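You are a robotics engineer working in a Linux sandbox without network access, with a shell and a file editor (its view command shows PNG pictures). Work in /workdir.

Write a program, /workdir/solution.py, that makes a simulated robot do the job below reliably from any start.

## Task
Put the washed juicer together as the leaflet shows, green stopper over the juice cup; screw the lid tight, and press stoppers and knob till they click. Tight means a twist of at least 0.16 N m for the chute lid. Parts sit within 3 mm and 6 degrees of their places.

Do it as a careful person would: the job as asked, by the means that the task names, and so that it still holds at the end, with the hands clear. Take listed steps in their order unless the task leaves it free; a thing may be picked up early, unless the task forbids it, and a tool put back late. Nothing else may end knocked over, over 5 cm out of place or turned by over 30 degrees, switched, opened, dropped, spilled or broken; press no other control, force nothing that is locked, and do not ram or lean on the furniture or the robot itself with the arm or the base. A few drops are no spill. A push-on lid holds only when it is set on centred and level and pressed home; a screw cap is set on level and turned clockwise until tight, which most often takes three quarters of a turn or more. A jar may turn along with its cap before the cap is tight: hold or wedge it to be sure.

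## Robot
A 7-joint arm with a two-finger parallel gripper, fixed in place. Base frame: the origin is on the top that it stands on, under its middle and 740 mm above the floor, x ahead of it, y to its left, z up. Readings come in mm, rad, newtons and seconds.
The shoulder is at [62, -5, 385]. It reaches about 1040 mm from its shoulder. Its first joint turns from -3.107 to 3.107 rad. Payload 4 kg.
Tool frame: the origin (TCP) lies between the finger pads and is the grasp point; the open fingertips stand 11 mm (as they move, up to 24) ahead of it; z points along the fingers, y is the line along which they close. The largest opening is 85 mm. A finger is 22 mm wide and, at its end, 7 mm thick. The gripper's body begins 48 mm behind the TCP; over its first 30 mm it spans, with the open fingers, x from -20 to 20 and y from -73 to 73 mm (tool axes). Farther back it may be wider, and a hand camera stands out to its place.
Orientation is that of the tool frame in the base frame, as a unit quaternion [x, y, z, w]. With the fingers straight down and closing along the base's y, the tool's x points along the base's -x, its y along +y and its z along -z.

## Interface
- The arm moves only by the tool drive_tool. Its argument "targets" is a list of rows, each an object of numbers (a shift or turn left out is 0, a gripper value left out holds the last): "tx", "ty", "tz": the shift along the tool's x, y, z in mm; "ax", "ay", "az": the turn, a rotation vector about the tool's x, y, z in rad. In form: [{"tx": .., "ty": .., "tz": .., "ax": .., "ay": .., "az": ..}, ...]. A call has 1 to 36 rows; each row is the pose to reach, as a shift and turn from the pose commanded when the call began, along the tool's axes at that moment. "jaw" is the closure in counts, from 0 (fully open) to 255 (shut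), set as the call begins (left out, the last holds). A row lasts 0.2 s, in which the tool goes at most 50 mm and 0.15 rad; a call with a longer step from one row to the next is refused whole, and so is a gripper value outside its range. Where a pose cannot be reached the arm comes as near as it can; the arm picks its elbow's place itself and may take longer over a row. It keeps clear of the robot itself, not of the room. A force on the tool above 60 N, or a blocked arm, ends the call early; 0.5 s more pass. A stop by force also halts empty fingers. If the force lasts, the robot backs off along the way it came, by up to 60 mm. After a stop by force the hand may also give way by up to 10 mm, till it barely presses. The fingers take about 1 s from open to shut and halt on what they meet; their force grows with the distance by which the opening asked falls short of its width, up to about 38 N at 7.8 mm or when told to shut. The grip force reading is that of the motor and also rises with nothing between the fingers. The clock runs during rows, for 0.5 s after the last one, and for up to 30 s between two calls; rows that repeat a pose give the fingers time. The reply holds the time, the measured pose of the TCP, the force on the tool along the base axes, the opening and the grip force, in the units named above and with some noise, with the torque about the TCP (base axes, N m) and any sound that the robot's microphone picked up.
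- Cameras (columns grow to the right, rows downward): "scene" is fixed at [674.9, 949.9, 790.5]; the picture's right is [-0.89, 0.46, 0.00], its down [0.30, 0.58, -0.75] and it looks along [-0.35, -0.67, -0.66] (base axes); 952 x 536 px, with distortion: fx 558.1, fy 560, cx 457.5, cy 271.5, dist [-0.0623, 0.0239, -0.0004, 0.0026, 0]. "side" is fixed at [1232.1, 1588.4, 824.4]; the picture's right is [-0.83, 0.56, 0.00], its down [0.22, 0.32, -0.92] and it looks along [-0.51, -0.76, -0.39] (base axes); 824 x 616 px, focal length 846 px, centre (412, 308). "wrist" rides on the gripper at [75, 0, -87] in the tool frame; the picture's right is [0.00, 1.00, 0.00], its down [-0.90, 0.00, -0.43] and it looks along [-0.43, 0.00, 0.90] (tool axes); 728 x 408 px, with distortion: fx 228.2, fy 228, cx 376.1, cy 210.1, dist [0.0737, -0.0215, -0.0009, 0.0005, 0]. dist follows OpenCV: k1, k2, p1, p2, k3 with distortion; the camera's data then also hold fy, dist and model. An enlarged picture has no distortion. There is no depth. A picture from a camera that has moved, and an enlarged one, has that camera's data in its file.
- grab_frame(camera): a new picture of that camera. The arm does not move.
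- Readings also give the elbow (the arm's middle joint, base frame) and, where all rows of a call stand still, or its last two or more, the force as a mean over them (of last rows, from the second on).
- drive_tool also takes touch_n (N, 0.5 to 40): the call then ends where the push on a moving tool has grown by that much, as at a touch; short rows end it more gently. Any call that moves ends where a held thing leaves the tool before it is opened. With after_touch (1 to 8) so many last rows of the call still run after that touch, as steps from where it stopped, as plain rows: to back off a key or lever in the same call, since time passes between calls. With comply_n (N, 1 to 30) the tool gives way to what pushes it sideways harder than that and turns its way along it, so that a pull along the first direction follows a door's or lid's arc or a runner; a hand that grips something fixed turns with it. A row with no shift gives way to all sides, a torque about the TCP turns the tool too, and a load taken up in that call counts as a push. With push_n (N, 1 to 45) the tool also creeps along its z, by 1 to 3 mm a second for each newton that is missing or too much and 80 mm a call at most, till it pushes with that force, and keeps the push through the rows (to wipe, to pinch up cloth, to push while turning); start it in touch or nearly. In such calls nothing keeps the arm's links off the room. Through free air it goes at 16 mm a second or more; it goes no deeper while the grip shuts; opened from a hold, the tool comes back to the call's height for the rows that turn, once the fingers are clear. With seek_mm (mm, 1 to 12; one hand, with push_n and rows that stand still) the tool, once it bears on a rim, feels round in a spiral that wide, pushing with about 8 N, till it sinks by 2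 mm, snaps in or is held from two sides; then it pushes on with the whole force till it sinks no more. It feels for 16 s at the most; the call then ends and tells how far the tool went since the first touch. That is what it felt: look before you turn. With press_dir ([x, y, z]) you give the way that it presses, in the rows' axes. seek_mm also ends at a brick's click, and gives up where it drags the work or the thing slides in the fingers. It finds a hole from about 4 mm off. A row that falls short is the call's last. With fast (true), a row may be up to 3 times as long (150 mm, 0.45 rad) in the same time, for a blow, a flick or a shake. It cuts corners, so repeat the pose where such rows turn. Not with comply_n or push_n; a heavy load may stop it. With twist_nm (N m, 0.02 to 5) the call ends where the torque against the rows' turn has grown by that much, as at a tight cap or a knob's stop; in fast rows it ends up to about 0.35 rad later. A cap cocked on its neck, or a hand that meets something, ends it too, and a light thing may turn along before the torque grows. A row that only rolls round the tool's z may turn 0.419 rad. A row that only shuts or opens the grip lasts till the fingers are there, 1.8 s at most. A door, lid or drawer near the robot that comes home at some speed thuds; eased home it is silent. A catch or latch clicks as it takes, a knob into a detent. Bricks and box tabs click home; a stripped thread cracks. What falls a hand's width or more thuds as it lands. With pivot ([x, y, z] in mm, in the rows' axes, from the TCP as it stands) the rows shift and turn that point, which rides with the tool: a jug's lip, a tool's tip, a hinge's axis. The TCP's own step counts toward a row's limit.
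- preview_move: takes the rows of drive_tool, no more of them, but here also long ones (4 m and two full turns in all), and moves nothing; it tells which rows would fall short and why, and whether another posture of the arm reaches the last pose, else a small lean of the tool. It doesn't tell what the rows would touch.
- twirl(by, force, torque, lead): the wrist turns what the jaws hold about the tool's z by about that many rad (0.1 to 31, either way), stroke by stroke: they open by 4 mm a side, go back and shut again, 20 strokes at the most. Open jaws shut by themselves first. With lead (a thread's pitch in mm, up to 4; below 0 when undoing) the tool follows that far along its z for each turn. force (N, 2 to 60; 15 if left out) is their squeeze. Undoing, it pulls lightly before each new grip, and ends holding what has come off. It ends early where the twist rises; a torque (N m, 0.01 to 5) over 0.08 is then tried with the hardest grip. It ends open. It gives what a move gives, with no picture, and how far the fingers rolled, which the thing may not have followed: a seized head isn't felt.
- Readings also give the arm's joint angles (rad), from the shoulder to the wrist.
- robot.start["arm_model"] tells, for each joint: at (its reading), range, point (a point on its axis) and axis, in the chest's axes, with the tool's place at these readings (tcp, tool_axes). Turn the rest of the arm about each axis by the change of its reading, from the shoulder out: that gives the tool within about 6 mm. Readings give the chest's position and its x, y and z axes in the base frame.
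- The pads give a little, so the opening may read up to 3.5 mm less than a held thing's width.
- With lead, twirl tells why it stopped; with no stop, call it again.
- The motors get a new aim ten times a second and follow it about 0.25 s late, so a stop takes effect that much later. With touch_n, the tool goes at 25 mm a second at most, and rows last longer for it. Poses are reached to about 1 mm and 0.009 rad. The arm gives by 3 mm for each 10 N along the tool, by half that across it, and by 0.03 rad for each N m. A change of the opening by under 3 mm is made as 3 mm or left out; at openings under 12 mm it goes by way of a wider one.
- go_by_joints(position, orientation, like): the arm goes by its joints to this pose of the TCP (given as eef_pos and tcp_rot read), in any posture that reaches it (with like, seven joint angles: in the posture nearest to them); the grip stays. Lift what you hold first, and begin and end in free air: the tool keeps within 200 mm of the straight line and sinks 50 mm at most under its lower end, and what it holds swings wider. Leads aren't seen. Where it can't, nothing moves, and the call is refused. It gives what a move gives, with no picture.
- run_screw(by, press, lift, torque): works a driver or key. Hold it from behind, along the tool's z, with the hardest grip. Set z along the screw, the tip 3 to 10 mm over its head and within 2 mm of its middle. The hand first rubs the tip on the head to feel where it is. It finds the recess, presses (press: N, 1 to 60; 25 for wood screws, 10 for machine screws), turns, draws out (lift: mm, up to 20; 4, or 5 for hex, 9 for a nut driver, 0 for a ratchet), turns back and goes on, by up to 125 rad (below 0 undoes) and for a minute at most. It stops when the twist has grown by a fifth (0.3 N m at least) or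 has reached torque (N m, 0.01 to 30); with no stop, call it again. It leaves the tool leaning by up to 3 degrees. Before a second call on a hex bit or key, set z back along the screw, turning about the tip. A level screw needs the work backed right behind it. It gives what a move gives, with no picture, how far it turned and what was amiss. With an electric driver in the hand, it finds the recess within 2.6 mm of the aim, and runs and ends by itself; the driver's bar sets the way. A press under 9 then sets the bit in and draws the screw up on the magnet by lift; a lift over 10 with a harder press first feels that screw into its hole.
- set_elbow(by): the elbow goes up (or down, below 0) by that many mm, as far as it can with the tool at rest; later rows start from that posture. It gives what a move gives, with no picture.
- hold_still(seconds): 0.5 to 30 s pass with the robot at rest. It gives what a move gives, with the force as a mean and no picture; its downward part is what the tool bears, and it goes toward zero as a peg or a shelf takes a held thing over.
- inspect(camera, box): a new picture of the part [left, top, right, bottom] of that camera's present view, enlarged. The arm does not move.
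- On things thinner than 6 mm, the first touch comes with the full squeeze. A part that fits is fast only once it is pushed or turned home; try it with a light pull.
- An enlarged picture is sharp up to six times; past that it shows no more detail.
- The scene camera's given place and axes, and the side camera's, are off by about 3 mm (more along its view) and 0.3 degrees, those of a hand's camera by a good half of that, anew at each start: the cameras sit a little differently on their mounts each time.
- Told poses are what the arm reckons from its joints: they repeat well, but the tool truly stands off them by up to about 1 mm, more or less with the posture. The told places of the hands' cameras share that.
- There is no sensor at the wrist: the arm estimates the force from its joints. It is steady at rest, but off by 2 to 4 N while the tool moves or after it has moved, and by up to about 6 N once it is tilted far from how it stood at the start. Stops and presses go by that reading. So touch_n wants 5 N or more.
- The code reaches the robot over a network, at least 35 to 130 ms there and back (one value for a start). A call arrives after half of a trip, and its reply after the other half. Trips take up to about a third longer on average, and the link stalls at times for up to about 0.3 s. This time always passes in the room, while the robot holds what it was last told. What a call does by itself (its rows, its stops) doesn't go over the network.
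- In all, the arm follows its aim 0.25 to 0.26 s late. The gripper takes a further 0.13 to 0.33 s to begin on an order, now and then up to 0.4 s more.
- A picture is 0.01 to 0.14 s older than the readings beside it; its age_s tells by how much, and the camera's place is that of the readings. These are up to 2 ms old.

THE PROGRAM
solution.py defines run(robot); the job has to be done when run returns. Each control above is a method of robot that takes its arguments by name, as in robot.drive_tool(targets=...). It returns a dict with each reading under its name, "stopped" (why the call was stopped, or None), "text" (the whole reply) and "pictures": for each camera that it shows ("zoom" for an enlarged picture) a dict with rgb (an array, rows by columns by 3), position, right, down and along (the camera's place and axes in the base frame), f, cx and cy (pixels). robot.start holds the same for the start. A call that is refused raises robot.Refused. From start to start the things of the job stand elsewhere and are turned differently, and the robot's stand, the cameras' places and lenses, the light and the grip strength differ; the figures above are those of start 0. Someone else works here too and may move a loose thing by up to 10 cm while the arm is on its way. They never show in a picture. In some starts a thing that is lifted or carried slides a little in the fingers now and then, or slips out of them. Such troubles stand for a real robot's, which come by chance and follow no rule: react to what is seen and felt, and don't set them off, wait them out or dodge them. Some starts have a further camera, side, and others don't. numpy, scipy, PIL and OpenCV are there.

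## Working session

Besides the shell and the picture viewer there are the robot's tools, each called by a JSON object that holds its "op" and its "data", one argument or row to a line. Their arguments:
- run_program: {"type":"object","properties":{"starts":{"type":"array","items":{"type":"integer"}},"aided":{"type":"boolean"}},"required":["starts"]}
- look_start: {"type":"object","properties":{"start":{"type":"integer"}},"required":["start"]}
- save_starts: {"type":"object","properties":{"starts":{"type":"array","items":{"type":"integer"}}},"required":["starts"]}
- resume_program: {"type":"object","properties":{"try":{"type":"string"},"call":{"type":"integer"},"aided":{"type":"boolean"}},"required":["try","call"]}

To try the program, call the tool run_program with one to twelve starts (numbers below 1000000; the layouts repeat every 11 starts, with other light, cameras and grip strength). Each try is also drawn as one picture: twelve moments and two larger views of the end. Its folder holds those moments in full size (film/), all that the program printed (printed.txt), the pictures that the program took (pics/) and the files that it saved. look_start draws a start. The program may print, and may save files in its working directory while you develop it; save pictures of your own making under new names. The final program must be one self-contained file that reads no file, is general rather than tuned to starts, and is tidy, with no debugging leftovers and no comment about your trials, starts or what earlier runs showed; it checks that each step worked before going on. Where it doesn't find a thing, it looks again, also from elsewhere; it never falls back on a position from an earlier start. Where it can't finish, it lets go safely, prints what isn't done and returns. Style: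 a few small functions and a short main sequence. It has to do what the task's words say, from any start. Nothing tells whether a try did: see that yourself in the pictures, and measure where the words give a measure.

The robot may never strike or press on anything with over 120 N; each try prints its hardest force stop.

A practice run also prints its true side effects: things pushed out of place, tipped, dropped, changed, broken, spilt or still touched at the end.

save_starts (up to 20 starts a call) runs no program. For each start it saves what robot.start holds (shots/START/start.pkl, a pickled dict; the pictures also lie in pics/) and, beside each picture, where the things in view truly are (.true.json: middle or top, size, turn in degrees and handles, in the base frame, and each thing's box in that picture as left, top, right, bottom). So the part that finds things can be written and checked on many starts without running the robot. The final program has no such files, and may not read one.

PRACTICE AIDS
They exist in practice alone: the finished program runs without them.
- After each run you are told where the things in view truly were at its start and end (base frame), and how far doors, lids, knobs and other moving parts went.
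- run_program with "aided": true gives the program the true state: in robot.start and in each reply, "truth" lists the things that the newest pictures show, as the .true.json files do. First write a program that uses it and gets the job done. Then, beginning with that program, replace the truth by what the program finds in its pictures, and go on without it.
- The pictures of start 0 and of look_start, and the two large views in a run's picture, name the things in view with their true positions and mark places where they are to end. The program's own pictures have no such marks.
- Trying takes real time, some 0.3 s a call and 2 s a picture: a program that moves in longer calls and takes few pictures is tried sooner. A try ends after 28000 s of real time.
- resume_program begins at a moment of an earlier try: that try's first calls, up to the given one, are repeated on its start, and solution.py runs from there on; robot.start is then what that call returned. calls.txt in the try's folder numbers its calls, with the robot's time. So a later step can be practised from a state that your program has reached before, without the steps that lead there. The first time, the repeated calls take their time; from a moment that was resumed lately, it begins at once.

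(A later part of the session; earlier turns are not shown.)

```bash
cd /workdir; cat src/80_handle.py; cat dev/build.sh dev/tail_log.py dev/t_cached.py dev/t_all.py dev/t_x.py; cat dev/data.py
```

```text
# ---------------------------------------------------------------- picking up and putting down

def check_surroundings(arm, table, name):
    """Looks round a part for loose things that are not where they were; finds them again, and tells whether any had moved."""
    centre = table.things[name].middle
    view = arm.picture(centre + 200 * np.vstack([np.eye(3)[:2], -np.eye(3)[:2]]))
    nearby = {other: thing for other, thing in table.things.items() if other not in table.fitted and length(thing.middle - centre) < 230}
    doubtful = [other for other, thing in nearby.items() if missing(thing, view, table.others(other))]
    log('doubtful', doubtful)  #dev
    if doubtful:
        look_again(arm, table, doubtful)
    return bool(doubtful)


def missing(thing, view, others):
    tallies = tally(view, thing, others, 2.5, np.zeros((1, 3)))[:, 0]
    whole = thing.shape.edges(carry(inverse(thing.frame), place_of(view.camera)))[2].sum()
    return tallies[1] > 0.4 * whole and rating(tallies) < 0.22


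def pick_up(arm, table, name, hold, views):
    """Closes on a part, after a last look from just before it, and lifts it."""
    part, thing, others = PARTS[name], table.things[name], table.others(name)
    travel(arm, table, thing.frame @ hold @ shift(-Z * BACK_OFF), opened(part))
    if check_surroundings(arm, table, name):
        raise Trouble("things near it have moved")
    view = arm.picture(ball(thing, 15))
    thing = table.things[name] = settle(thing, views + [view], others, 1.5)
    log('before', name, agreement(thing, [view], others), thing.middle, axis_of(thing.frame))  #dev
    if missing(thing, view, others):
        raise Trouble("it has moved")
    grasp = thing.frame @ hold
    arm.home_in(grasp @ shift(-Z * BACK_OFF))
    arm.glide(grasp, touch_n=9)
    if arm.stopped:
        raise Trouble("the fingers met something")
    arm.home_in(grasp)
    arm.set_jaw(part.width - part.squeeze)
    if not max(1.2, part.width - 5.5) < arm.opening < part.width + 3:
        raise Trouble(f"the fingers closed to {arm.opening} mm")
    held = inverse(arm.tool) @ thing.frame
    arm.load = Thing(thing.shape, shift(Y * (inverse(hold) - held)[1, 3]) @ held)
    del table.things[name]
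    arm.follow(np.array([arm.tool, shift(Z * 50) @ arm.tool]))


def check_load(arm, name):
    """Measures how the part sits in the fingers, where it may have slid or swung."""
    part, thing = PARTS[name], Thing(arm.load.shape, arm.tool @ arm.load.frame)
    view = arm.picture(ball(thing, 12))
    pads = arm.tool @ shift(Z * (tip_reach(part.width) - 8))
    swung = [Thing(thing.shape, pads @ about(Y, angle) @ inverse(pads) @ thing.frame) for angle in (0, 0.1, -0.1, 0.2, -0.2, 0.35, -0.35)]
    best = 0, None
    for guess in swung:
        guess = nudged(guess, [view], [], pads[:3, [0, 2]].T, 8)
        guess = refine(guess, [view], [], (0.015, 0.06, 0.015, 2, 0.4, 2), pads, 1.5)
        score = agreement(guess, [view], [], 1)[0]
        best = (score, guess) if score > 1.07 * best[0] else best
    log('load', name, round(best[0], 2), 'moved', place_of(inverse(pads) @ best[1].frame @ inverse(thing.frame) @ pads), turn_of(inverse(pads) @ best[1].frame @ inverse(thing.frame) @ pads) * 57.3)  #dev
    if best[0] > 0.25:
        arm.load = Thing(thing.shape, inverse(arm.tool) @ best[1].frame)


def entry_height(table, shape, goal):
    """How far above its goal a part that comes straight down first nears anything."""
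    lifts = np.arange(0, 100, 2.0)
    gaps = table.clearance(shift(np.outer(lifts, Z)) @ goal, (shape.corners, np.zeros(len(shape.corners))))
    return lifts[gaps < 4].max(initial=0)


def put_down(arm, table, name, goal):
    """Lowers the part in the fingers to its goal until it bears, and lets go."""
    part, shape = PARTS[name], SHAPES[name]
    entry = entry_height(table, shape, goal)
    travel(arm, table, shift(Z * (entry + 20)) @ goal @ inverse(arm.load.frame))
    check_load(arm, name)
    seated = goal @ inverse(arm.load.frame)
    arm.home_in(shift(Z * (entry + 3)) @ seated)
    arm.glide(shift(-Z * 4) @ seated, step=4, touch_n=7)
    log('down', name, 'entry', entry, 'off', place_of(arm.tool) - place_of(seated))  #dev
    table.things[name], arm.load = Thing(shape, arm.tool @ arm.load.frame), None
    if part.finish == "screw":
        arm.read(arm.robot.twirl(by=12, force=25, torque=0.25, lead=3))
    arm.set_jaw(released(part))
    arm.glide(arm.tool @ shift(-Z * BACK_OFF))


def press(arm, table, name):
    """Presses a part home with the shut fingers."""
    thing = table.things[name]
    azimuth, lean, roll = combinations(full_turn(8), [0, 0.15, 0.3], full_turn(12))
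    tools = (shift(carry(thing.frame, Z * thing.shape.height)) @ about(Z, azimuth) @ about(Y, np.pi + lean) @ about(Z, roll + azimuth)
             @ shift(-Z * tip_reach(0)))
    on_top = tools[np.argmin(awkwardness(table, tools, 0, 0, name) + 10 * lean + postures(tools, arm.joints)[1])]
    travel(arm, table, shift(Z * 25) @ on_top, 0)
    arm.set_jaw(0)
    arm.glide(shift(-Z * 25) @ on_top, step=3, touch_n=35)
    log('pressed', name, place_of(arm.tool) - place_of(on_top))  #dev
    arm.glide(shift(Z * 40) @ on_top)


def measure(arm, table, name):
    thing, others = table.things[name], table.others(name)
    across = table.things["base"].frame[:3, 1]
    views = close_views(arm, table, thing, [Z - 0.6 * across, Z + 0.3 * across])
    thing = refine(thing, views, others, (0.05, 0.05, 0.05, 3, 3, 3), reach=2.5)
    base = inverse(table.things["base"].frame) @ thing.frame
    log('measured', name, agreement(thing, views, others), place_of(base), turn_of(base) * 57.3, 'tilt', angle_between(axis_of(base), Z) * 57.3)  #dev
    return thing


def goal_of(table, name):
    return table.things[PARTS[name].on].frame @ shift(PARTS[name].at)


def face_robot(table, name):
    thing = table.things[name]
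    if name == "seal" and axis_of(thing.frame) @ (2 * Z + unit((SHOULDER - thing.middle) * [1, 1, 0])) < 0:
        table.things[name] = Thing(thing.shape, thing.frame @ pose(X * np.pi, Z * thing.shape.height))


def fit_part(arm, table, name):
    """Brings a part to its place, by way of the mat if it has to be taken anew."""
    for _ in range(6):
        try:
            views = study(arm, table, name)
            face_robot(table, name)
            hold, goal, final = plan(table, name, goal_of(table, name))
            pick_up(arm, table, name, hold, views)
            put_down(arm, table, name, goal)
            if final:
                table.fitted.append(name)
                if PARTS[name].finish == "press":
                    press(arm, table, name)
                measure(arm, table, name)
                table.things[name] = Thing(SHAPES[name], goal)
                return
        except Trouble as trouble:
            print(f"{name}: {trouble}")
            log(f"{name}: {trouble}")  #dev
            arm.set_jaw(opened(PARTS[name]))
            arm.glide(arm.tool @ shift(-Z * 40))
            if name not in table.things:
                look_again(arm, table, [name])
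    raise Trouble(f"the {name} is not in place")
#!/bin/bash
cd /workdir; if [ -n "$1" ]; then cat src/*.py dev/tail_log.py "$@" > solution.py; else cat src/*.py | grep -v '#dev$' > solution.py; fi
python3 -c "import ast;ast.parse(open('solution.py').read())"

# ---- dev
import pickle, time
def log(*x):
    with open('log.txt','a') as f: print(*x,file=f)
np.set_printoptions(suppress=True,precision=2,linewidth=200)
def brief(t):
    t=t.replace('\n',' | ')+' |'
    for k in ('elbow','chest position','chest axes',"joints allow a turn about the tool's z of",'tcp_rot'): t=re.sub(r'\| '+k+r': [^|]*','',t)
    for a,b in (('eef_pos','p'),('joint angles','q'),('grip_width','w'),('gripper_force','gf'),('torque','T'),('mean force','mF'),('force: ','F: '),(': ',' ')): t=t.replace(a,b)
    return t
class Spy:
    def __init__(s,r): s.r=r; s.start=r.start; s.Refused=r.Refused; s.n=0
    def resumed(s):
        s.start=dict(s.start); s.start.update({k:v for k,v in s.r.hold_still(seconds=.5).items() if k!='pictures'}); s.start['pictures']=s.r.grab_frame(camera='wrist')['pictures']; return s
    def __getattr__(s,k):
        def f(**kw):
            s.n+=1
            try: r=getattr(s.r,k)(**kw)
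            except s.r.Refused as e:
                log(f'#{s.n} {k} REFUSED',e); raise
            o={a:(len(b) if a=='targets' else b) for a,b in kw.items() if a not in('position','orientation','like','camera')}
            log(f'#{s.n}',k[:5],*[f'{a}={b}' for a,b in o.items()],brief(r['text']) if 'eef_pos' in r else '')
            return r
        return f
def outside(robot,point,half=60,camera='scene'):
    p=robot.grab_frame(camera=camera)['pictures'][camera]; v=View(p); c=v.project(np.array(point,float)); h=half*v.scale(np.array(point,float))
    k=p['rgb'].shape[1]/p['rgb'].shape[0]
    return robot.inspect(camera=camera,box=[int(c[0]-h*k),int(c[1]-h),int(c[0]+h*k),int(c[1]+h)])
import json,glob
def layout_of(robot):
    h=[t for t in robot.start['truth'] if 'auger' in t['name'] or 'hopper' in t['name']][0]
    for n in range(11):
        for t in json.load(open(f'/workdir/shots/{n}/pics/000_scene.true.json'))['things']:
            if t['name']==h['name'] and length(np.subtract(t['centre'],h['centre']))<2: return n
def cached_table(robot,arm):
    n=layout_of(robot); mat,half,F=pickle.load(open(f'/workdir/tmp/found{n}.pkl','rb'))
    table=Table(F['base']@shift((0,-50,-12)),np.array([450.,180])); table.things={k:Thing(SHAPES[k],f) for k,f in F.items()}
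    j=table.things['juice cup']
    if j.frame[2,2]<0: table.things['juice cup']=Thing(j.shape,shift(np.r_[j.middle[:2],12]))
    views=survey(arm,table,[-200,200]); balance_colours(arm,table,views); calibrate(arm,table,views)
    log('layout',n,'cam',place_of(arm.camera_error),turn_of(arm.camera_error)*1e3,arm.gains)
    return table
def dump(v): return dict(rgb=v.rgb,f=v.f,centre=v.centre,told=v.told,opening=v.opening)
def run(robot):
    arm=Arm(Spy(robot)); table=cached_table(robot,arm)
    try:
        for name in PARTS:
            log('=====',name); fit_part(arm,table,name)
            pickle.dump(dict(error=arm.camera_error,gains=arm.gains,mat=table.mat,frames={k:t.frame for k,t in table.things.items()},fitted=table.fitted,call=arm.robot.n),open(f'state_{name}.pkl','wb'))
    except Trouble as t: print(t)
def run(robot):
    r=Spy(robot).resumed(); arm=Arm(r)
    arm.glide(shift(-Z*23)@arm.tool)
    for i in range(20):
        arm.read(r.drive_tool(targets=[dict(tz=0.8)]*3))
        if 'heard' in arm.text: break
    r.hold_still(seconds=.5)
    arm.glide(shift(Z*40)@arm.tool)
import sys,glob,json,pickle,re,numpy as np,cv2,importlib,os,types
from PIL import Image
np.set_printoptions(suppress=True,precision=2,linewidth=200)
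def load():
    m=types.ModuleType('S'); sys.modules['S']=m
    src=''.join(open(f).read() for f in sorted(glob.glob('/workdir/src/*.py')))
    open('/workdir/tmp/S_%d.py'%os.getuid(),'w').write(src)
    exec(compile(src,'/workdir/tmp/S_%d.py'%os.getuid(),'exec'),m.__dict__); return m
S=load(); S.log=lambda *a: None
KEY={'clear juice cup':'juice cup','black pulp cup':'pulp cup','green froth sieve':'sieve','juicer drum':'drum','orange shaft seal':'seal','grey wiper frame':'wiper','mesh strainer':'strainer','brown auger':'auger','red hopper':'hopper','black pusher':'pusher','mesh brush':'brush','green juice stopper':'green stopper','yellow pulp stopper':'yellow stopper','chute lid':'lid','speed knob':'knob','juicer motor base':'base'}
def truth(n):
    out={}
    for f in glob.glob(f'/workdir/shots/{n%11}/pics/*.true.json'):
        for t in json.load(open(f))['things']:
            if t['name'] in KEY: out[KEY[t['name']]]=t
    return out
class Eye:
    def __init__(s): s.camera_error=np.eye(4); s.opening=85.; s.gains=np.ones(3)
def pic(f):
    p=json.load(open(f[:-4]+'.json')); p['rgb']=np.array(Image.open(f).convert('RGB')); return p
def views(run,eye=None,pat='*_zoom.png'):
    eye=eye or Eye()
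    return [S.View(pic(f),eye) for f in sorted(glob.glob(f'{run}/pics/{pat}'))]
def survey(n):
    return views(f'/workdir/runs/007_start{n+11}')
def draw(v,things,scale=2,sp=1.5,img=None):
    im=cv2.resize(v.rgb,None,fx=scale,fy=scale,interpolation=cv2.INTER_CUBIC) if img is None else img
    for t in things:
        p,_,w=t.shape.edges(S.carry(S.inverse(t.frame),S.place_of(v.camera)))
        for (x,y),k in zip((v.project(S.carry(t.frame,p))+.5)*scale-.5,w):
            if abs(x)<5000 and abs(y)<5000: cv2.circle(im,(int(round(x*16)),int(round(y*16))),10,(255,0,255) if k>.5 else (0,255,255),-1,cv2.LINE_AA,4)
    return im
def crop(v,t,size=360,things=None,sp=3):
    c=v.project(t.middle); r=max(np.abs(v.project(S.carry(t.frame,t.shape.corners))-c).max()*1.15,10)
    k=size/2/r; M=np.array([[k,0,size/2-k*c[0]],[0,k,size/2-k*c[1]]])
    im=cv2.warpAffine(v.rgb,M,(size,size),flags=cv2.INTER_CUBIC)
    for u in things if things is not None else [t]:
        p,_,w=u.shape.edges(S.carry(S.inverse(u.frame),S.place_of(v.camera)))
        for (x,y),q in zip(v.project(S.carry(u.frame,p))*k+M[:,2],w):
            if abs(x)<5000 and abs(y)<5000: cv2.circle(im,(int(round(x*16)),int(round(y*16))),12,(255,0,255) if q>.5 else (0,255,255),-1,cv2.LINE_AA,4)
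    return im
def sheet(ims,cols,out,labels=None):
    h,w=max(i.shape[0] for i in ims),max(i.shape[1] for i in ims); o=np.zeros((h*((len(ims)+cols-1)//cols),w*cols,3),'u1')
    for i,m in enumerate(ims):
        y,x=i//cols*h,i%cols*w; o[y:y+m.shape[0],x:x+m.shape[1]]=m
        if labels: cv2.putText(o,str(labels[i]),(x+3,y+14),cv2.FONT_HERSHEY_SIMPLEX,.45,(255,255,0),1,cv2.LINE_AA)
    Image.fromarray(o).save('/workdir/pics/'+out)
def undump(d,eye):
    v=S.View.__new__(S.View); v.__dict__.update(d); v.arm=eye; v.size=np.array(v.rgb.shape[1::-1]); return v
def found(n):
    mat,half,F=pickle.load(open(f'/workdir/tmp/found{n}.pkl','rb'))
    table=S.Table(F['base']@S.shift((0,-50,-12)),np.array([450.,180])); table.things={k:S.Thing(S.SHAPES[k],f) for k,f in F.items()}
    j=table.things['juice cup']
    if j.frame[2,2]<0: table.things['juice cup']=S.Thing(j.shape,S.shift(np.r_[j.middle[:2],12]))
    return table
def studied(s):
    d=pickle.load(open(f'/workdir/runs/008_start{s}/study.pkl','rb')); eye=Eye(); eye.camera_error=d['error']; eye.gains=d['gains']
    table=found(s%11); table.things['base']=S.Thing(S.BASE,d['base'])
    return table,{k:[undump(v,eye) for v in vs] for k,vs in d['views'].items()}
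def err(t,th):
    if t is None or th is None: return ''
    c=S.carry(th.frame,th.shape.corners); tilt=np.degrees(S.angle_between(S.axis_of(th.frame),S.Z))
    mid=th.middle; e=mid-t['centre']
    bad=S.length(e[:2])>1.8 or abs(e[2])>2 or abs(tilt-t['tilt'])>3
    return f"e {e.round(1)} tilt {tilt:.0f}/{t['tilt']} low {c[:,2].min():.1f}"+(' BAD' if bad else '')
```

View /workdir/start0/pics/000_scene.png

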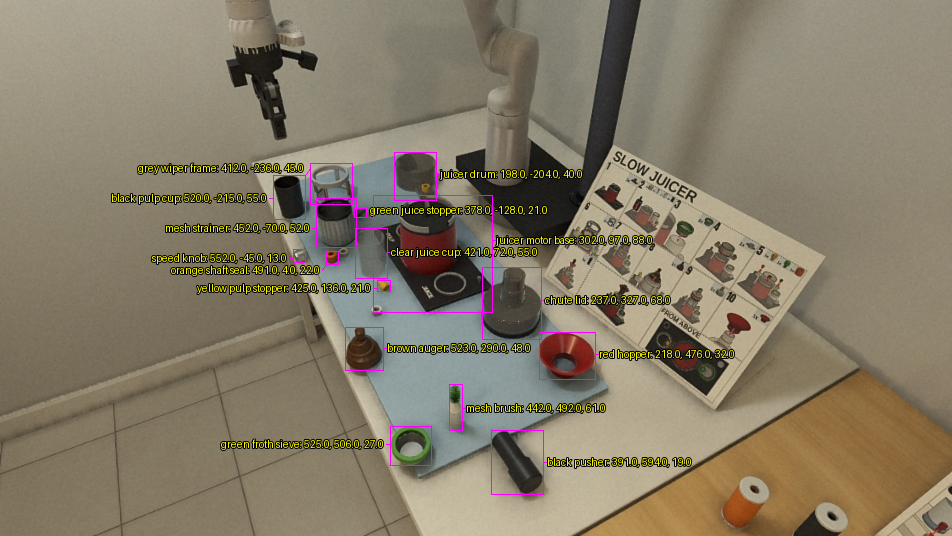

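```bash
cd /workdir; ls -t pics | head -50; ls runs/011_start15 runs/012_start15 runs/013_start15 runs/014_start13 runs/009_start13; cat runs/013_start15/log.txt | cut -c1-260 | tail -40
```

```text
st25.png
st26.png
st22.png
st29.png
a.png
st30.png
st24.png
m.png
m2.png
m3.png
sc2.png
sc1.png
sc0.png
leaf.png
runs/009_start13:
calls.txt
film
film.png
log.txt
pics
printed.txt
solution.py
state_brush.pkl
state_drum.pkl
state_juice cup.pkl
state_knob.pkl
state_pulp cup.pkl
state_sieve.pkl

runs/011_start15:
calls.txt
film
film.png
log.txt
pics
printed.txt
solution.py

runs/012_start15:
calls.txt
film
film.png
log.txt
pics
printed.txt
solution.py

runs/013_start15:
calls.txt
film
film.png
log.txt
pics
printed.txt
solution.py

runs/014_start13:
calls.txt
film
film.png
log.txt
pics
printed.txt
solution.py
#1 drive targets=2 t 392.9 | p [294.9, -132.5, 254.9] | F [-1.5, -0.5, -1.3] | T [-0.04, -0.18, 0.01] | w 0.0 | gf 23.0 | q [-0.499, 0.15, 0.016, 2.272, 0.003, 0.721, -0.012] |
#2 drive targets=1 jaw=0 t 395.2 | p [295.1, -132.5, 254.6] | F [-1.4, -0.5, -1.2] | mF [-1.48, -0.42, -1.17] | T [-0.03, -0.18, 0.01] | w 85.1 | gf 0.0 | q [-0.499, 0.15, 0.016, 2.271, 0.003, 0.721, -0.012] |
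#3 drive targets=10 t 397.8 | p [340.1, -122.0, 216.2] | F [-1.9, 1.4, 1.4] | T [-0.27, -0.23, 0.18] | w 85.1 | gf 0.0 | q [-0.367, 0.276, 0.129, 2.3, -0.194, 0.51, -0.691] |
#4 drive targets=1 t 398.6 | p [340.3, -122.5, 197.7] | F [-0.3, 1.5, 0.2] | T [-0.27, 0.01, 0.08] | w 85.1 | gf 0.0 | q [-0.384, 0.326, 0.112, 2.327, -0.227, 0.431, -0.663] |
#5 drive targets=1 t 399.5 | p [339.9, -121.3, 197.7] | F [-0.6, 0.8, 0.1] | T [-0.17, -0.06, 0.06] | w 85.1 | gf 0.0 | q [-0.38, 0.325, 0.112, 2.33, -0.227, 0.429, -0.667] |
#6 drive targets=1 t 400.3 | p [341.2, -121.8, 196.7] | F [-1.3, 0.8, -0.1] | T [-0.24, -0.15, 0.08] | w 85.1 | gf 0.0 | q [-0.386, 0.33, 0.106, 2.327, -0.227, 0.428, -0.656] |
T [ 340.3  -121.96  191.29]
#7 drive targets=3 t 401.6 | p [341.1, -121.9, 194.4] | F [-0.9, 0.4, 0.7] | mF [-0.94, 0.53, 0.53] | T [-0.2, -0.07, 0.04] | w 85.1 | gf 0.1 | q [-0.387, 0.337, 0.105, 2.328, -0.23, 0.419, -0.653] |
#8 drive targets=3 t 402.8 | p [341.1, -122.1, 193.5] | F [-0.8, 0.8, 1.6] | mF [-0.72, 0.83, 1.56] | T [-0.26, -0.03, 0.06] | w 85.1 | gf 0.0 | q [-0.389, 0.339, 0.103, 2.33, -0.232, 0.414, -0.651] |
#9 inspe box=[385, 204, 541, 291] 
#10 drive targets=3 t 404.2 | p [341.3, -122.1, 192.2] | F [-0.4, 0.2, 3.3] | mF [-0.6, 0.28, 3.18] | T [-0.16, 0.0, 0.08] | w 85.1 | gf 0.6 | q [-0.386, 0.344, 0.105, 2.33, -0.23, 0.412, -0.653] |
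#11 drive targets=3 t 405.4 | p [341.1, -122.6, 190.7] | F [-1.2, 0.2, 6.6] | mF [-1.28, 0.09, 6.71] | T [-0.2, 0.09, 0.09] | w 85.1 | gf 0.8 | q [-0.386, 0.349, 0.105, 2.33, -0.23, 0.408, -0.653] |
#12 drive targets=3 t 406.6 | p [341.5, -122.6, 190.2] | F [-1.0, -0.2, 10.6] | mF [-1.16, -0.28, 10.67] | T [-0.21, 0.09, 0.1] | w 86.0 | gf 1.9 | q [-0.384, 0.349, 0.106, 2.332, -0.232, 0.403, -0.653] |
#13 drive targets=3 t 407.9 | p [341.6, -122.6, 189.6] | F [-0.4, 0.5, 13.1] | mF [-0.51, 0.45, 13.38] | T [-0.18, 0.03, 0.1] | w 86.5 | gf 2.1 | q [-0.389, 0.351, 0.101, 2.334, -0.236, 0.396, -0.648] |
#14 drive targets=3 t 409.1 | p [341.7, -122.6, 189.1] | F [-0.9, 1.4, 18.4] | mF [-1.13, 1.3, 18.36] | T [-0.16, 0.02, 0.11] | w 86.5 | gf 2.1 | q [-0.393, 0.353, 0.098, 2.335, -0.239, 0.393, -0.642] |
#15 drive targets=3 t 410.3 | p [342.0, -122.4, 188.9] | F [-1.5, 1.5, 21.2] | mF [-1.54, 1.56, 21.29] | T [-0.14, 0.04, 0.11] | w 86.8 | gf 2.4 | q [-0.393, 0.353, 0.098, 2.337, -0.241, 0.391, -0.642] |
#16 inspe box=[385, 208, 548, 300] 
#17 drive targets=3 t 411.9 | p [342.1, -122.5, 188.8] | F [-2.5, 1.8, 27.0] | mF [-2.63, 1.86, 27.07] | T [-0.16, 0.08, 0.09] | w 86.8 | gf 2.7 | q [-0.391, 0.353, 0.099, 2.337, -0.241, 0.389, -0.644] |
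#18 drive targets=3 t 413.1 | p [342.2, -122.6, 188.7] | F [-3.6, 2.4, 32.5] | mF [-3.58, 2.3, 32.41] | T [-0.14, 0.11, 0.08] | w 86.8 | gf 3.2 | q [-0.391, 0.354, 0.099, 2.337, -0.241, 0.389, -0.642] |
#19 drive targets=3 t 414.3 | p [342.3, -122.7, 188.6] | F [-4.3, 2.8, 37.8] | mF [-4.41, 2.85, 37.8] | T [-0.13, 0.16, 0.08] | w 86.8 | gf 2.8 | q [-0.389, 0.354, 0.099, 2.337, -0.243, 0.389, -0.642] |
#20 drive targets=3 t 415.6 | p [342.5, -122.9, 188.5] | F [-5.0, 3.4, 42.9] | mF [-5.1, 3.43, 42.83] | T [-0.12, 0.18, 0.07] | w 86.8 | gf 2.4 | q [-0.389, 0.354, 0.099, 2.337, -0.243, 0.387, -0.642] |
#21 drive targets=3 t 416.8 | p [342.3, -123.1, 188.4] | F [-4.5, 4.0, 45.3] | mF [-4.43, 4.1, 45.47] | T [-0.1, 0.14, 0.06] | w 86.8 | gf 2.7 | q [-0.396, 0.354, 0.096, 2.339, -0.246, 0.384, -0.637] |
#22 inspe box=[385, 210, 549, 302] 
#23 inspe box=[385, 210, 549, 302] 
#24 drive targets=2 t 418.2 | p [340.8, -122.1, 211.1] | F [-0.2, 1.0, -0.5] | T [-0.25, 0.06, -0.11] | w 85.1 | gf 0.1 | q [-0.367, 0.288, 0.131, 2.309, -0.208, 0.483, -0.674] |
```

View /workdir/pics/leaf.png

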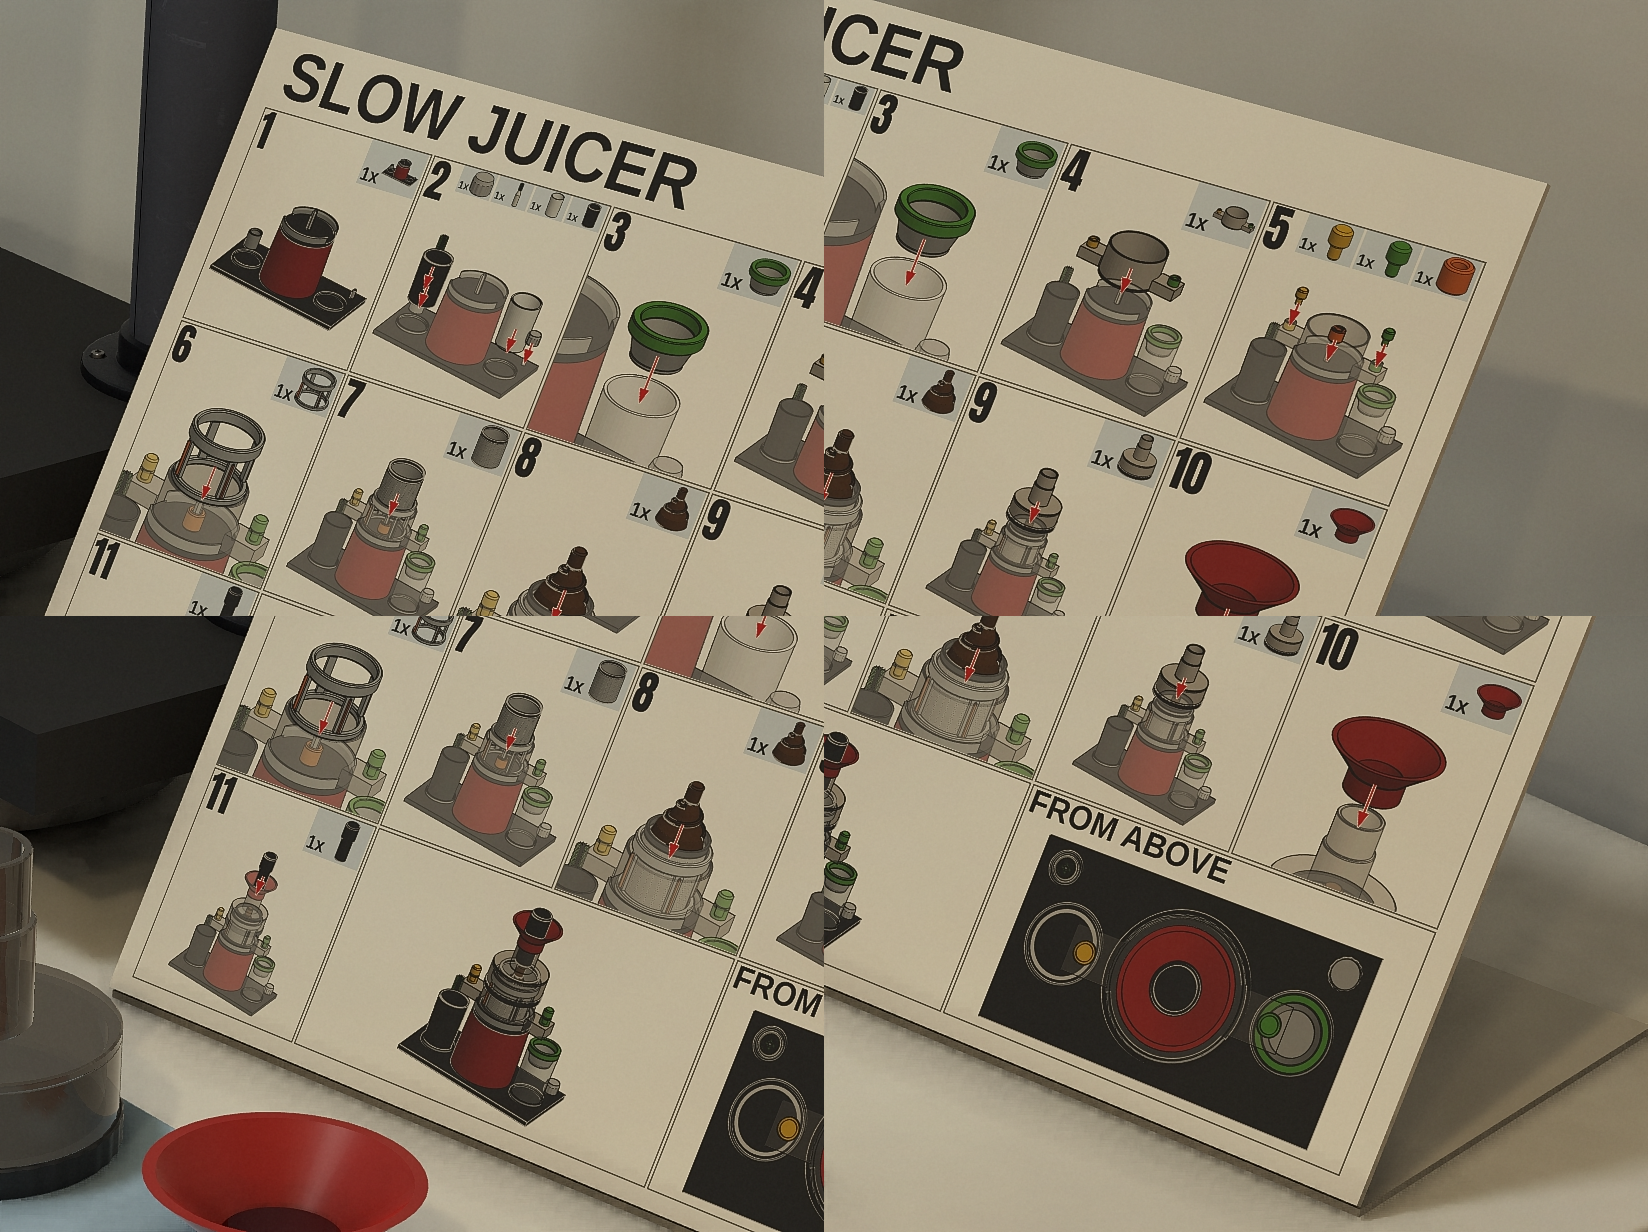

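View /workdir/runs/013_start15/film.png

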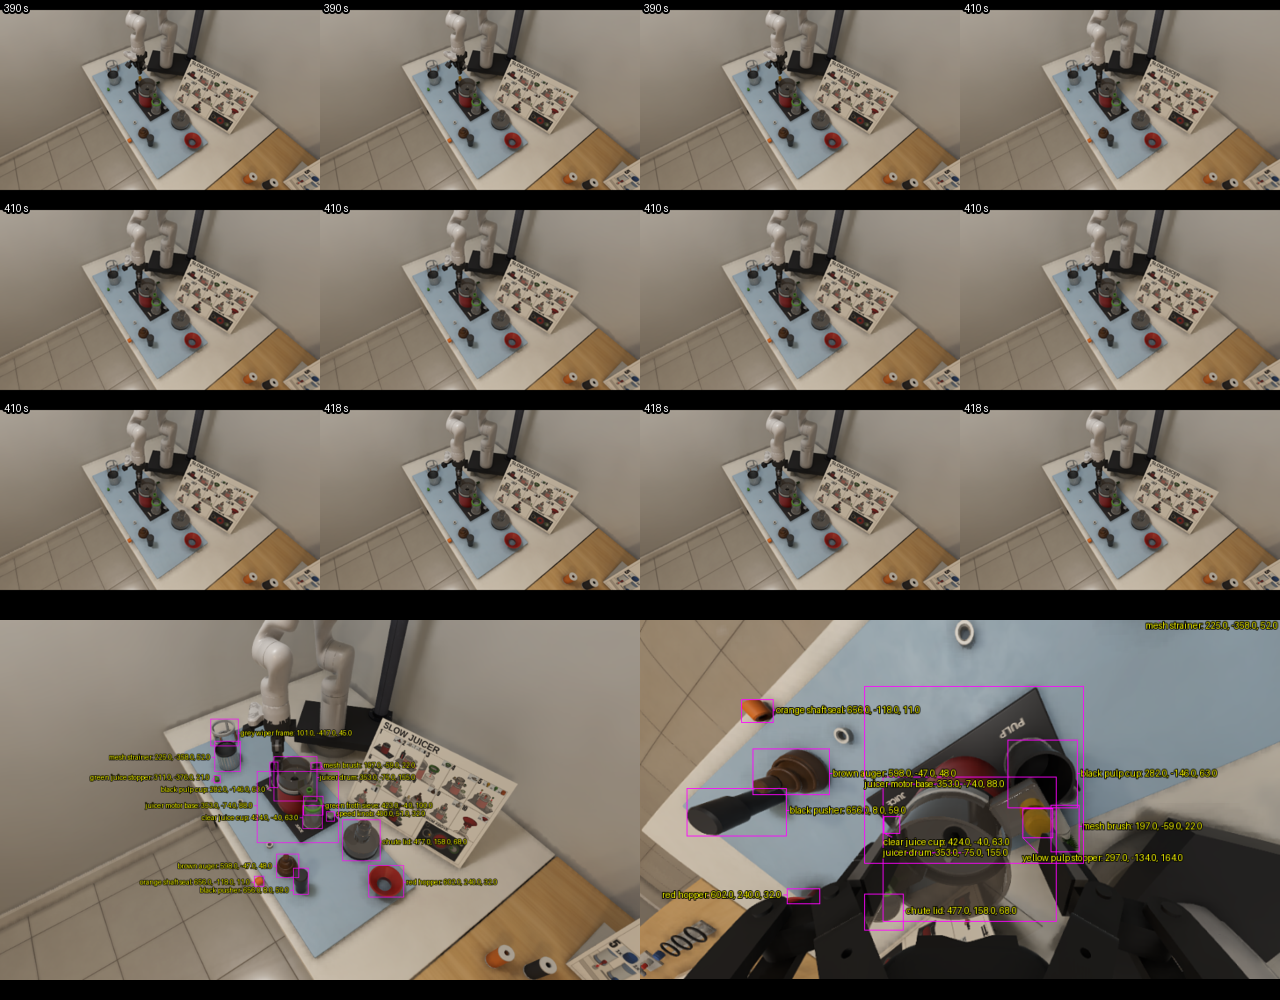

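```bash
cd /workdir; ls runs/013_start15/pics runs/013_start15/film; cat runs/013_start15/solution.py | tail -32; cat runs/009_start13/calls.txt | tail -5; grep -n '=====\|^down\|^measured\|^pressed\|^load\|^plan' runs/009_start13/log.txt runs/009_start15/log.txt | cut -c1-200
```

```text
runs/013_start15/film:
00_390s.png
01_390s.png
02_390s.png
03_410s.png
04_410s.png
05_410s.png
06_410s.png
07_410s.png
08_410s.png
09_418s.png
10_418s.png
11_418s.png

runs/013_start15/pics:
302_wrist.json
302_wrist.png
311_zoom.json
311_zoom.png
319_zoom.json
319_zoom.png
325_zoom.json
325_zoom.png
326_zoom.json
326_zoom.png
            s.n+=1
            try: r=getattr(s.r,k)(**kw)
            except s.r.Refused as e:
                log(f'#{s.n} {k} REFUSED',e); raise
            o={a:(len(b) if a=='targets' else b) for a,b in kw.items() if a not in('position','orientation','like','camera')}
            log(f'#{s.n}',k[:5],*[f'{a}={b}' for a,b in o.items()],brief(r['text']) if 'eef_pos' in r else '')
            return r
        return f
def outside(robot,point,half=60,camera='scene'):
    p=robot.grab_frame(camera=camera)['pictures'][camera]; v=View(p); c=v.project(np.array(point,float)); h=half*v.scale(np.array(point,float))
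    k=p['rgb'].shape[1]/p['rgb'].shape[0]
    return robot.inspect(camera=camera,box=[int(c[0]-h*k),int(c[1]-h),int(c[0]+h*k),int(c[1]+h)])
def run(robot):
    r=Spy(robot).resumed(); arm=Arm(r)
    st=pickle.load(open('/workdir/runs/009_start15/state_drum.pkl','rb')); arm.camera_error=st['error']; arm.gains=st['gains']
    drum=st['frames']['base']@shift((0,0,115.5))
    span=85.;phi=np.arccos((81**2+50.4**2-(span+9)**2)/(2*81*50.4))
    B=carry(drum,np.array([-81,0,48.5])); A=carry(drum,np.array([-50.4*np.cos(phi),-50.4*np.sin(phi),57.0]))
    y=unit(A-B); z=unit(-Z+y*y[2]); 
    if y@arm.tool[:3,1]<0: y=-y
    T=np.eye(4); T[:3,:3]=np.c_[np.cross(y,z),y,z]; T[:3,3]=(A+B)/2-z*tip_reach(span)
    arm.glide(shift(Z*30)@arm.tool); arm.set_jaw(span); arm.glide(shift(Z*25)@T); arm.home_in(shift(Z*6)@T)
    log('T',place_of(T)); d=2*inverse(arm.tool)[:3,:3]@-Z
    c=B+[0,0,-5]
    for i in range(16):
        r_=r.drive_tool(targets=[dict(tx=d[0],ty=d[1],tz=d[2])]*3); arm.read(r_)
        if i in (1,7,12) or 'heard' in arm.text: 
            arm.picture(c+30*np.vstack([np.eye(3),-np.eye(3)]))
            if 'heard' in arm.text: break
        if arm.force[2]>45: break
    arm.picture(c+30*np.vstack([np.eye(3),-np.eye(3)]))
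    arm.glide(shift(Z*40)@arm.tool)
261 381.4 s drive_tool
262 382.2 s drive_tool
263 384.0 s drive_tool
264 385.1 s drive_tool
265 391.5 s drive_tool
runs/009_start13/log.txt:14:===== knob
runs/009_start13/log.txt:22:plan knob [(5.7, True)]
runs/009_start13/log.txt:38:load knob 0.51 moved [-0.95 -0.12  0.81] [ 0.01 -0.34  0.01]
runs/009_start13/log.txt:43:down knob entry 16.0 off [ 0.41 -0.35  3.49]
runs/009_start13/log.txt:50:pressed knob [ 0.11  0.17 -2.73]
runs/009_start13/log.txt:56:measured knob [0.55] [121.94  54.88  10.26] [  0.03   0.09 -74.58] tilt 0.09100300511385354
runs/009_start13/log.txt:57:===== brush
runs/009_start13/log.txt:63:plan brush [(5.5, True)]
runs/009_start13/log.txt:83:load brush 0.31 moved [-0.83  0.25  3.41] [ 0.    1.06 -0.07]
runs/009_start13/log.txt:88:down brush entry 28.0 off [-1.33  0.61 -2.78]
runs/009_start13/log.txt:95:measured brush [0.56] [-121.7    55.43    7.77] [ 0.22 -0.19 30.18] tilt 0.28445616834055426
runs/009_start13/log.txt:96:===== juice cup
runs/009_start13/log.txt:102:plan juice cup [(1.8, True)]
runs/009_start13/log.txt:121:load juice cup 0.39 moved [-0.68  0.12  0.1 ] [-0.07 -0.01 -0.01]
runs/009_start13/log.txt:126:down juice cup entry 6.0 off [ 0.49 -0.21 -0.  ]
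runs/009_start13/log.txt:133:measured juice cup [0.53] [100.39  -0.59   8.25] [ -0.13   0.15 149.88] tilt 0.14867046525019792
runs/009_start13/log.txt:134:===== pulp cup
runs/009_start13/log.txt:141:plan pulp cup [(2.7, True)]
runs/009_start13/log.txt:160:load pulp cup 0.69 moved [-0.38  0.1   0.5 ] [-0.05  0.6  -0.01]
runs/009_start13/log.txt:165:down pulp cup entry 6.0 off [-0.2   0.05 -0.38]
runs/009_start13/log.txt:172:measured pulp cup [0.67] [-100.52   -0.07    7.99] [  -0.24   -0.57 -105.38] tilt 0.5359226195280522
runs/009_start13/log.txt:173:===== sieve
runs/009_start13/log.txt:180:plan sieve [(7.7, True)]
runs/009_start13/log.txt:227:plan sieve [(8.1, True)]
runs/009_start13/log.txt:247:load sieve 0.71 moved [1.15 0.04 1.48] [-0.04 -0.98 -0.  ]
runs/009_start13/log.txt:252:down sieve entry 2.0 off [-0.15 -0.15 -0.94]
runs/009_start13/log.txt:259:measured sieve [0.74] [99.93  0.73 72.37] [  -0.25    0.15 -120.15] tilt 0.23932897420109175
runs/009_start13/log.txt:260:===== drum
runs/009_start13/log.txt:268:plan drum [(2.7, True)]
runs/009_start13/log.txt:287:load drum 0.58 moved [-0.35  0.07  1.54] [0.09 0.04 0.19]
runs/009_start13/log.txt:292:down drum entry 14.0 off [-0.05  0.43 -2.14]
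runs/009_start13/log.txt:299:measured drum [0.67] [ -0.23  -0.31 114.1 ] [0.16 0.08 0.03] tilt 0.17936752357319743
runs/009_start13/log.txt:300:===== yellow stopper
runs/009_start13/log.txt:309:plan yellow stopper [(10.1, True)]
runs/009_start15/log.txt:14:===== knob
runs/009_start15/log.txt:20:plan knob [(5.7, True)]
runs/009_start15/log.txt:39:load knob 0.52 moved [-0.12 -0.04  0.48] [ 0.   -0.46 -0.  ]
runs/009_start15/log.txt:42:down knob entry 16.0 off [0.29 0.21 1.82]
runs/009_start15/log.txt:49:pressed knob [ 0.29  0.28 -1.06]
runs/009_start15/log.txt:55:measured knob [0.59] [121.95  55.46   8.96] [-0.48  0.57  0.01] tilt 0.7431855560663615
runs/009_start15/log.txt:56:===== brush
runs/009_start15/log.txt:62:plan brush [(4.7, True)]
runs/009_start15/log.txt:81:load brush 0.29 moved [-1.96  0.24  5.96] [ 0.03  0.11 -0.16]
runs/009_start15/log.txt:86:down brush entry 28.0 off [ 0.41 -0.69 23.16]
runs/009_start15/log.txt:93:measured brush [0.14] [-121.77   55.52   30.6 ] [  1.17   0.24 -30.02] tilt 1.1850799100659686
runs/009_start15/log.txt:94:===== juice cup
runs/009_start15/log.txt:101:plan juice cup [(1.8, True)]
runs/009_start15/log.txt:120:load juice cup 0.36 moved [-0.98 -0.01  0.13] [0.06 0.26 0.  ]
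runs/009_start15/log.txt:125:down juice cup entry 6.0 off [-0.46  0.27 -0.03]
runs/009_start15/log.txt:132:measured juice cup [0.52] [99.72 -0.2   7.81] [-0.3   0.09  0.12] tilt 0.31776830942597334
runs/009_start15/log.txt:133:===== pulp cup
runs/009_start15/log.txt:140:plan pulp cup [(2.3, True)]
runs/009_start15/log.txt:159:load pulp cup 0.64 moved [ 0.51  0.29 -1.14] [-0.02  0.18 -0.05]
runs/009_start15/log.txt:163:down pulp cup entry 6.0 off [ 0.31 -0.11 -0.27]
runs/009_start15/log.txt:170:measured pulp cup [0.71] [-100.48   -0.66    7.25] [ -0.51  -0.15 -60.06] tilt 0.5088280836134637
runs/009_start15/log.txt:171:===== sieve
runs/009_start15/log.txt:178:plan sieve [(11.9, True)]
runs/009_start15/log.txt:197:load sieve 0.48 moved [-1.26 -0.26  1.56] [ 0.07  0.4  -0.3 ]
runs/009_start15/log.txt:202:down sieve entry 2.0 off [ 0.44 -0.65  5.98]
runs/009_start15/log.txt:209:measured sieve [0.74] [99.61  0.52 72.8 ] [   0.08   -1.37 -179.96] tilt 0.8771140456461793
runs/009_start15/log.txt:210:===== drum
runs/009_start15/log.txt:217:plan drum [(2.0, True)]
runs/009_start15/log.txt:237:load drum 0.54 moved [-1.06  0.18  4.32] [ 0.07 -0.62 -0.01]
runs/009_start15/log.txt:242:down drum entry 14.0 off [ 0.34  0.   -1.02]
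runs/009_start15/log.txt:249:measured drum [0.61] [  0.44  -1.16 114.18] [ 0.02  0.06 -0.05] tilt 0.06321225999163238
runs/009_start15/log.txt:250:===== yellow stopper
runs/009_start15/log.txt:259:plan yellow stopper [(inf, True), (20.2, False), (19.1, False)]
runs/009_start15/log.txt:278:load yellow stopper 0.32 moved [-1.71  0.13  0.89] [-0.06 -0.61  0.05]
runs/009_start15/log.txt:283:down yellow stopper entry 2.0 off [-0.11  0.27 -2.09]
runs/009_start15/log.txt:294:plan yellow stopper [(10.0, True)]
runs/009_start15/log.txt:313:load yellow stopper 0.39 moved [-0.68  0.2   1.7 ] [-0.22  0.32  0.07]
runs/009_start15/log.txt:318:down yellow stopper entry 14.0 off [-0.38 -0.71 -0.03]
runs/009_start15/log.txt:324:pressed yellow stopper [ -1.85  -6.79 -16.22]
runs/009_start15/log.txt:331:measured yellow stopper [0.61] [-81.25  -0.62 138.19] [-0.16 -0.11 75.2 ] tilt 0.18077794502240155
runs/009_start15/log.txt:332:===== green stopper
runs/009_start15/log.txt:340:plan green stopper [(10.4, True)]
runs/009_start15/log.txt:367:plan green stopper [(10.5, True)]
runs/009_start15/log.txt:394:plan green stopper [(10.3, True)]
runs/009_start15/log.txt:421:plan green stopper [(10.3, True)]
runs/009_start15/log.txt:448:plan green stopper [(10.3, True)]
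runs/009_start15/log.txt:475:plan green stopper [(10.4, True)]
```

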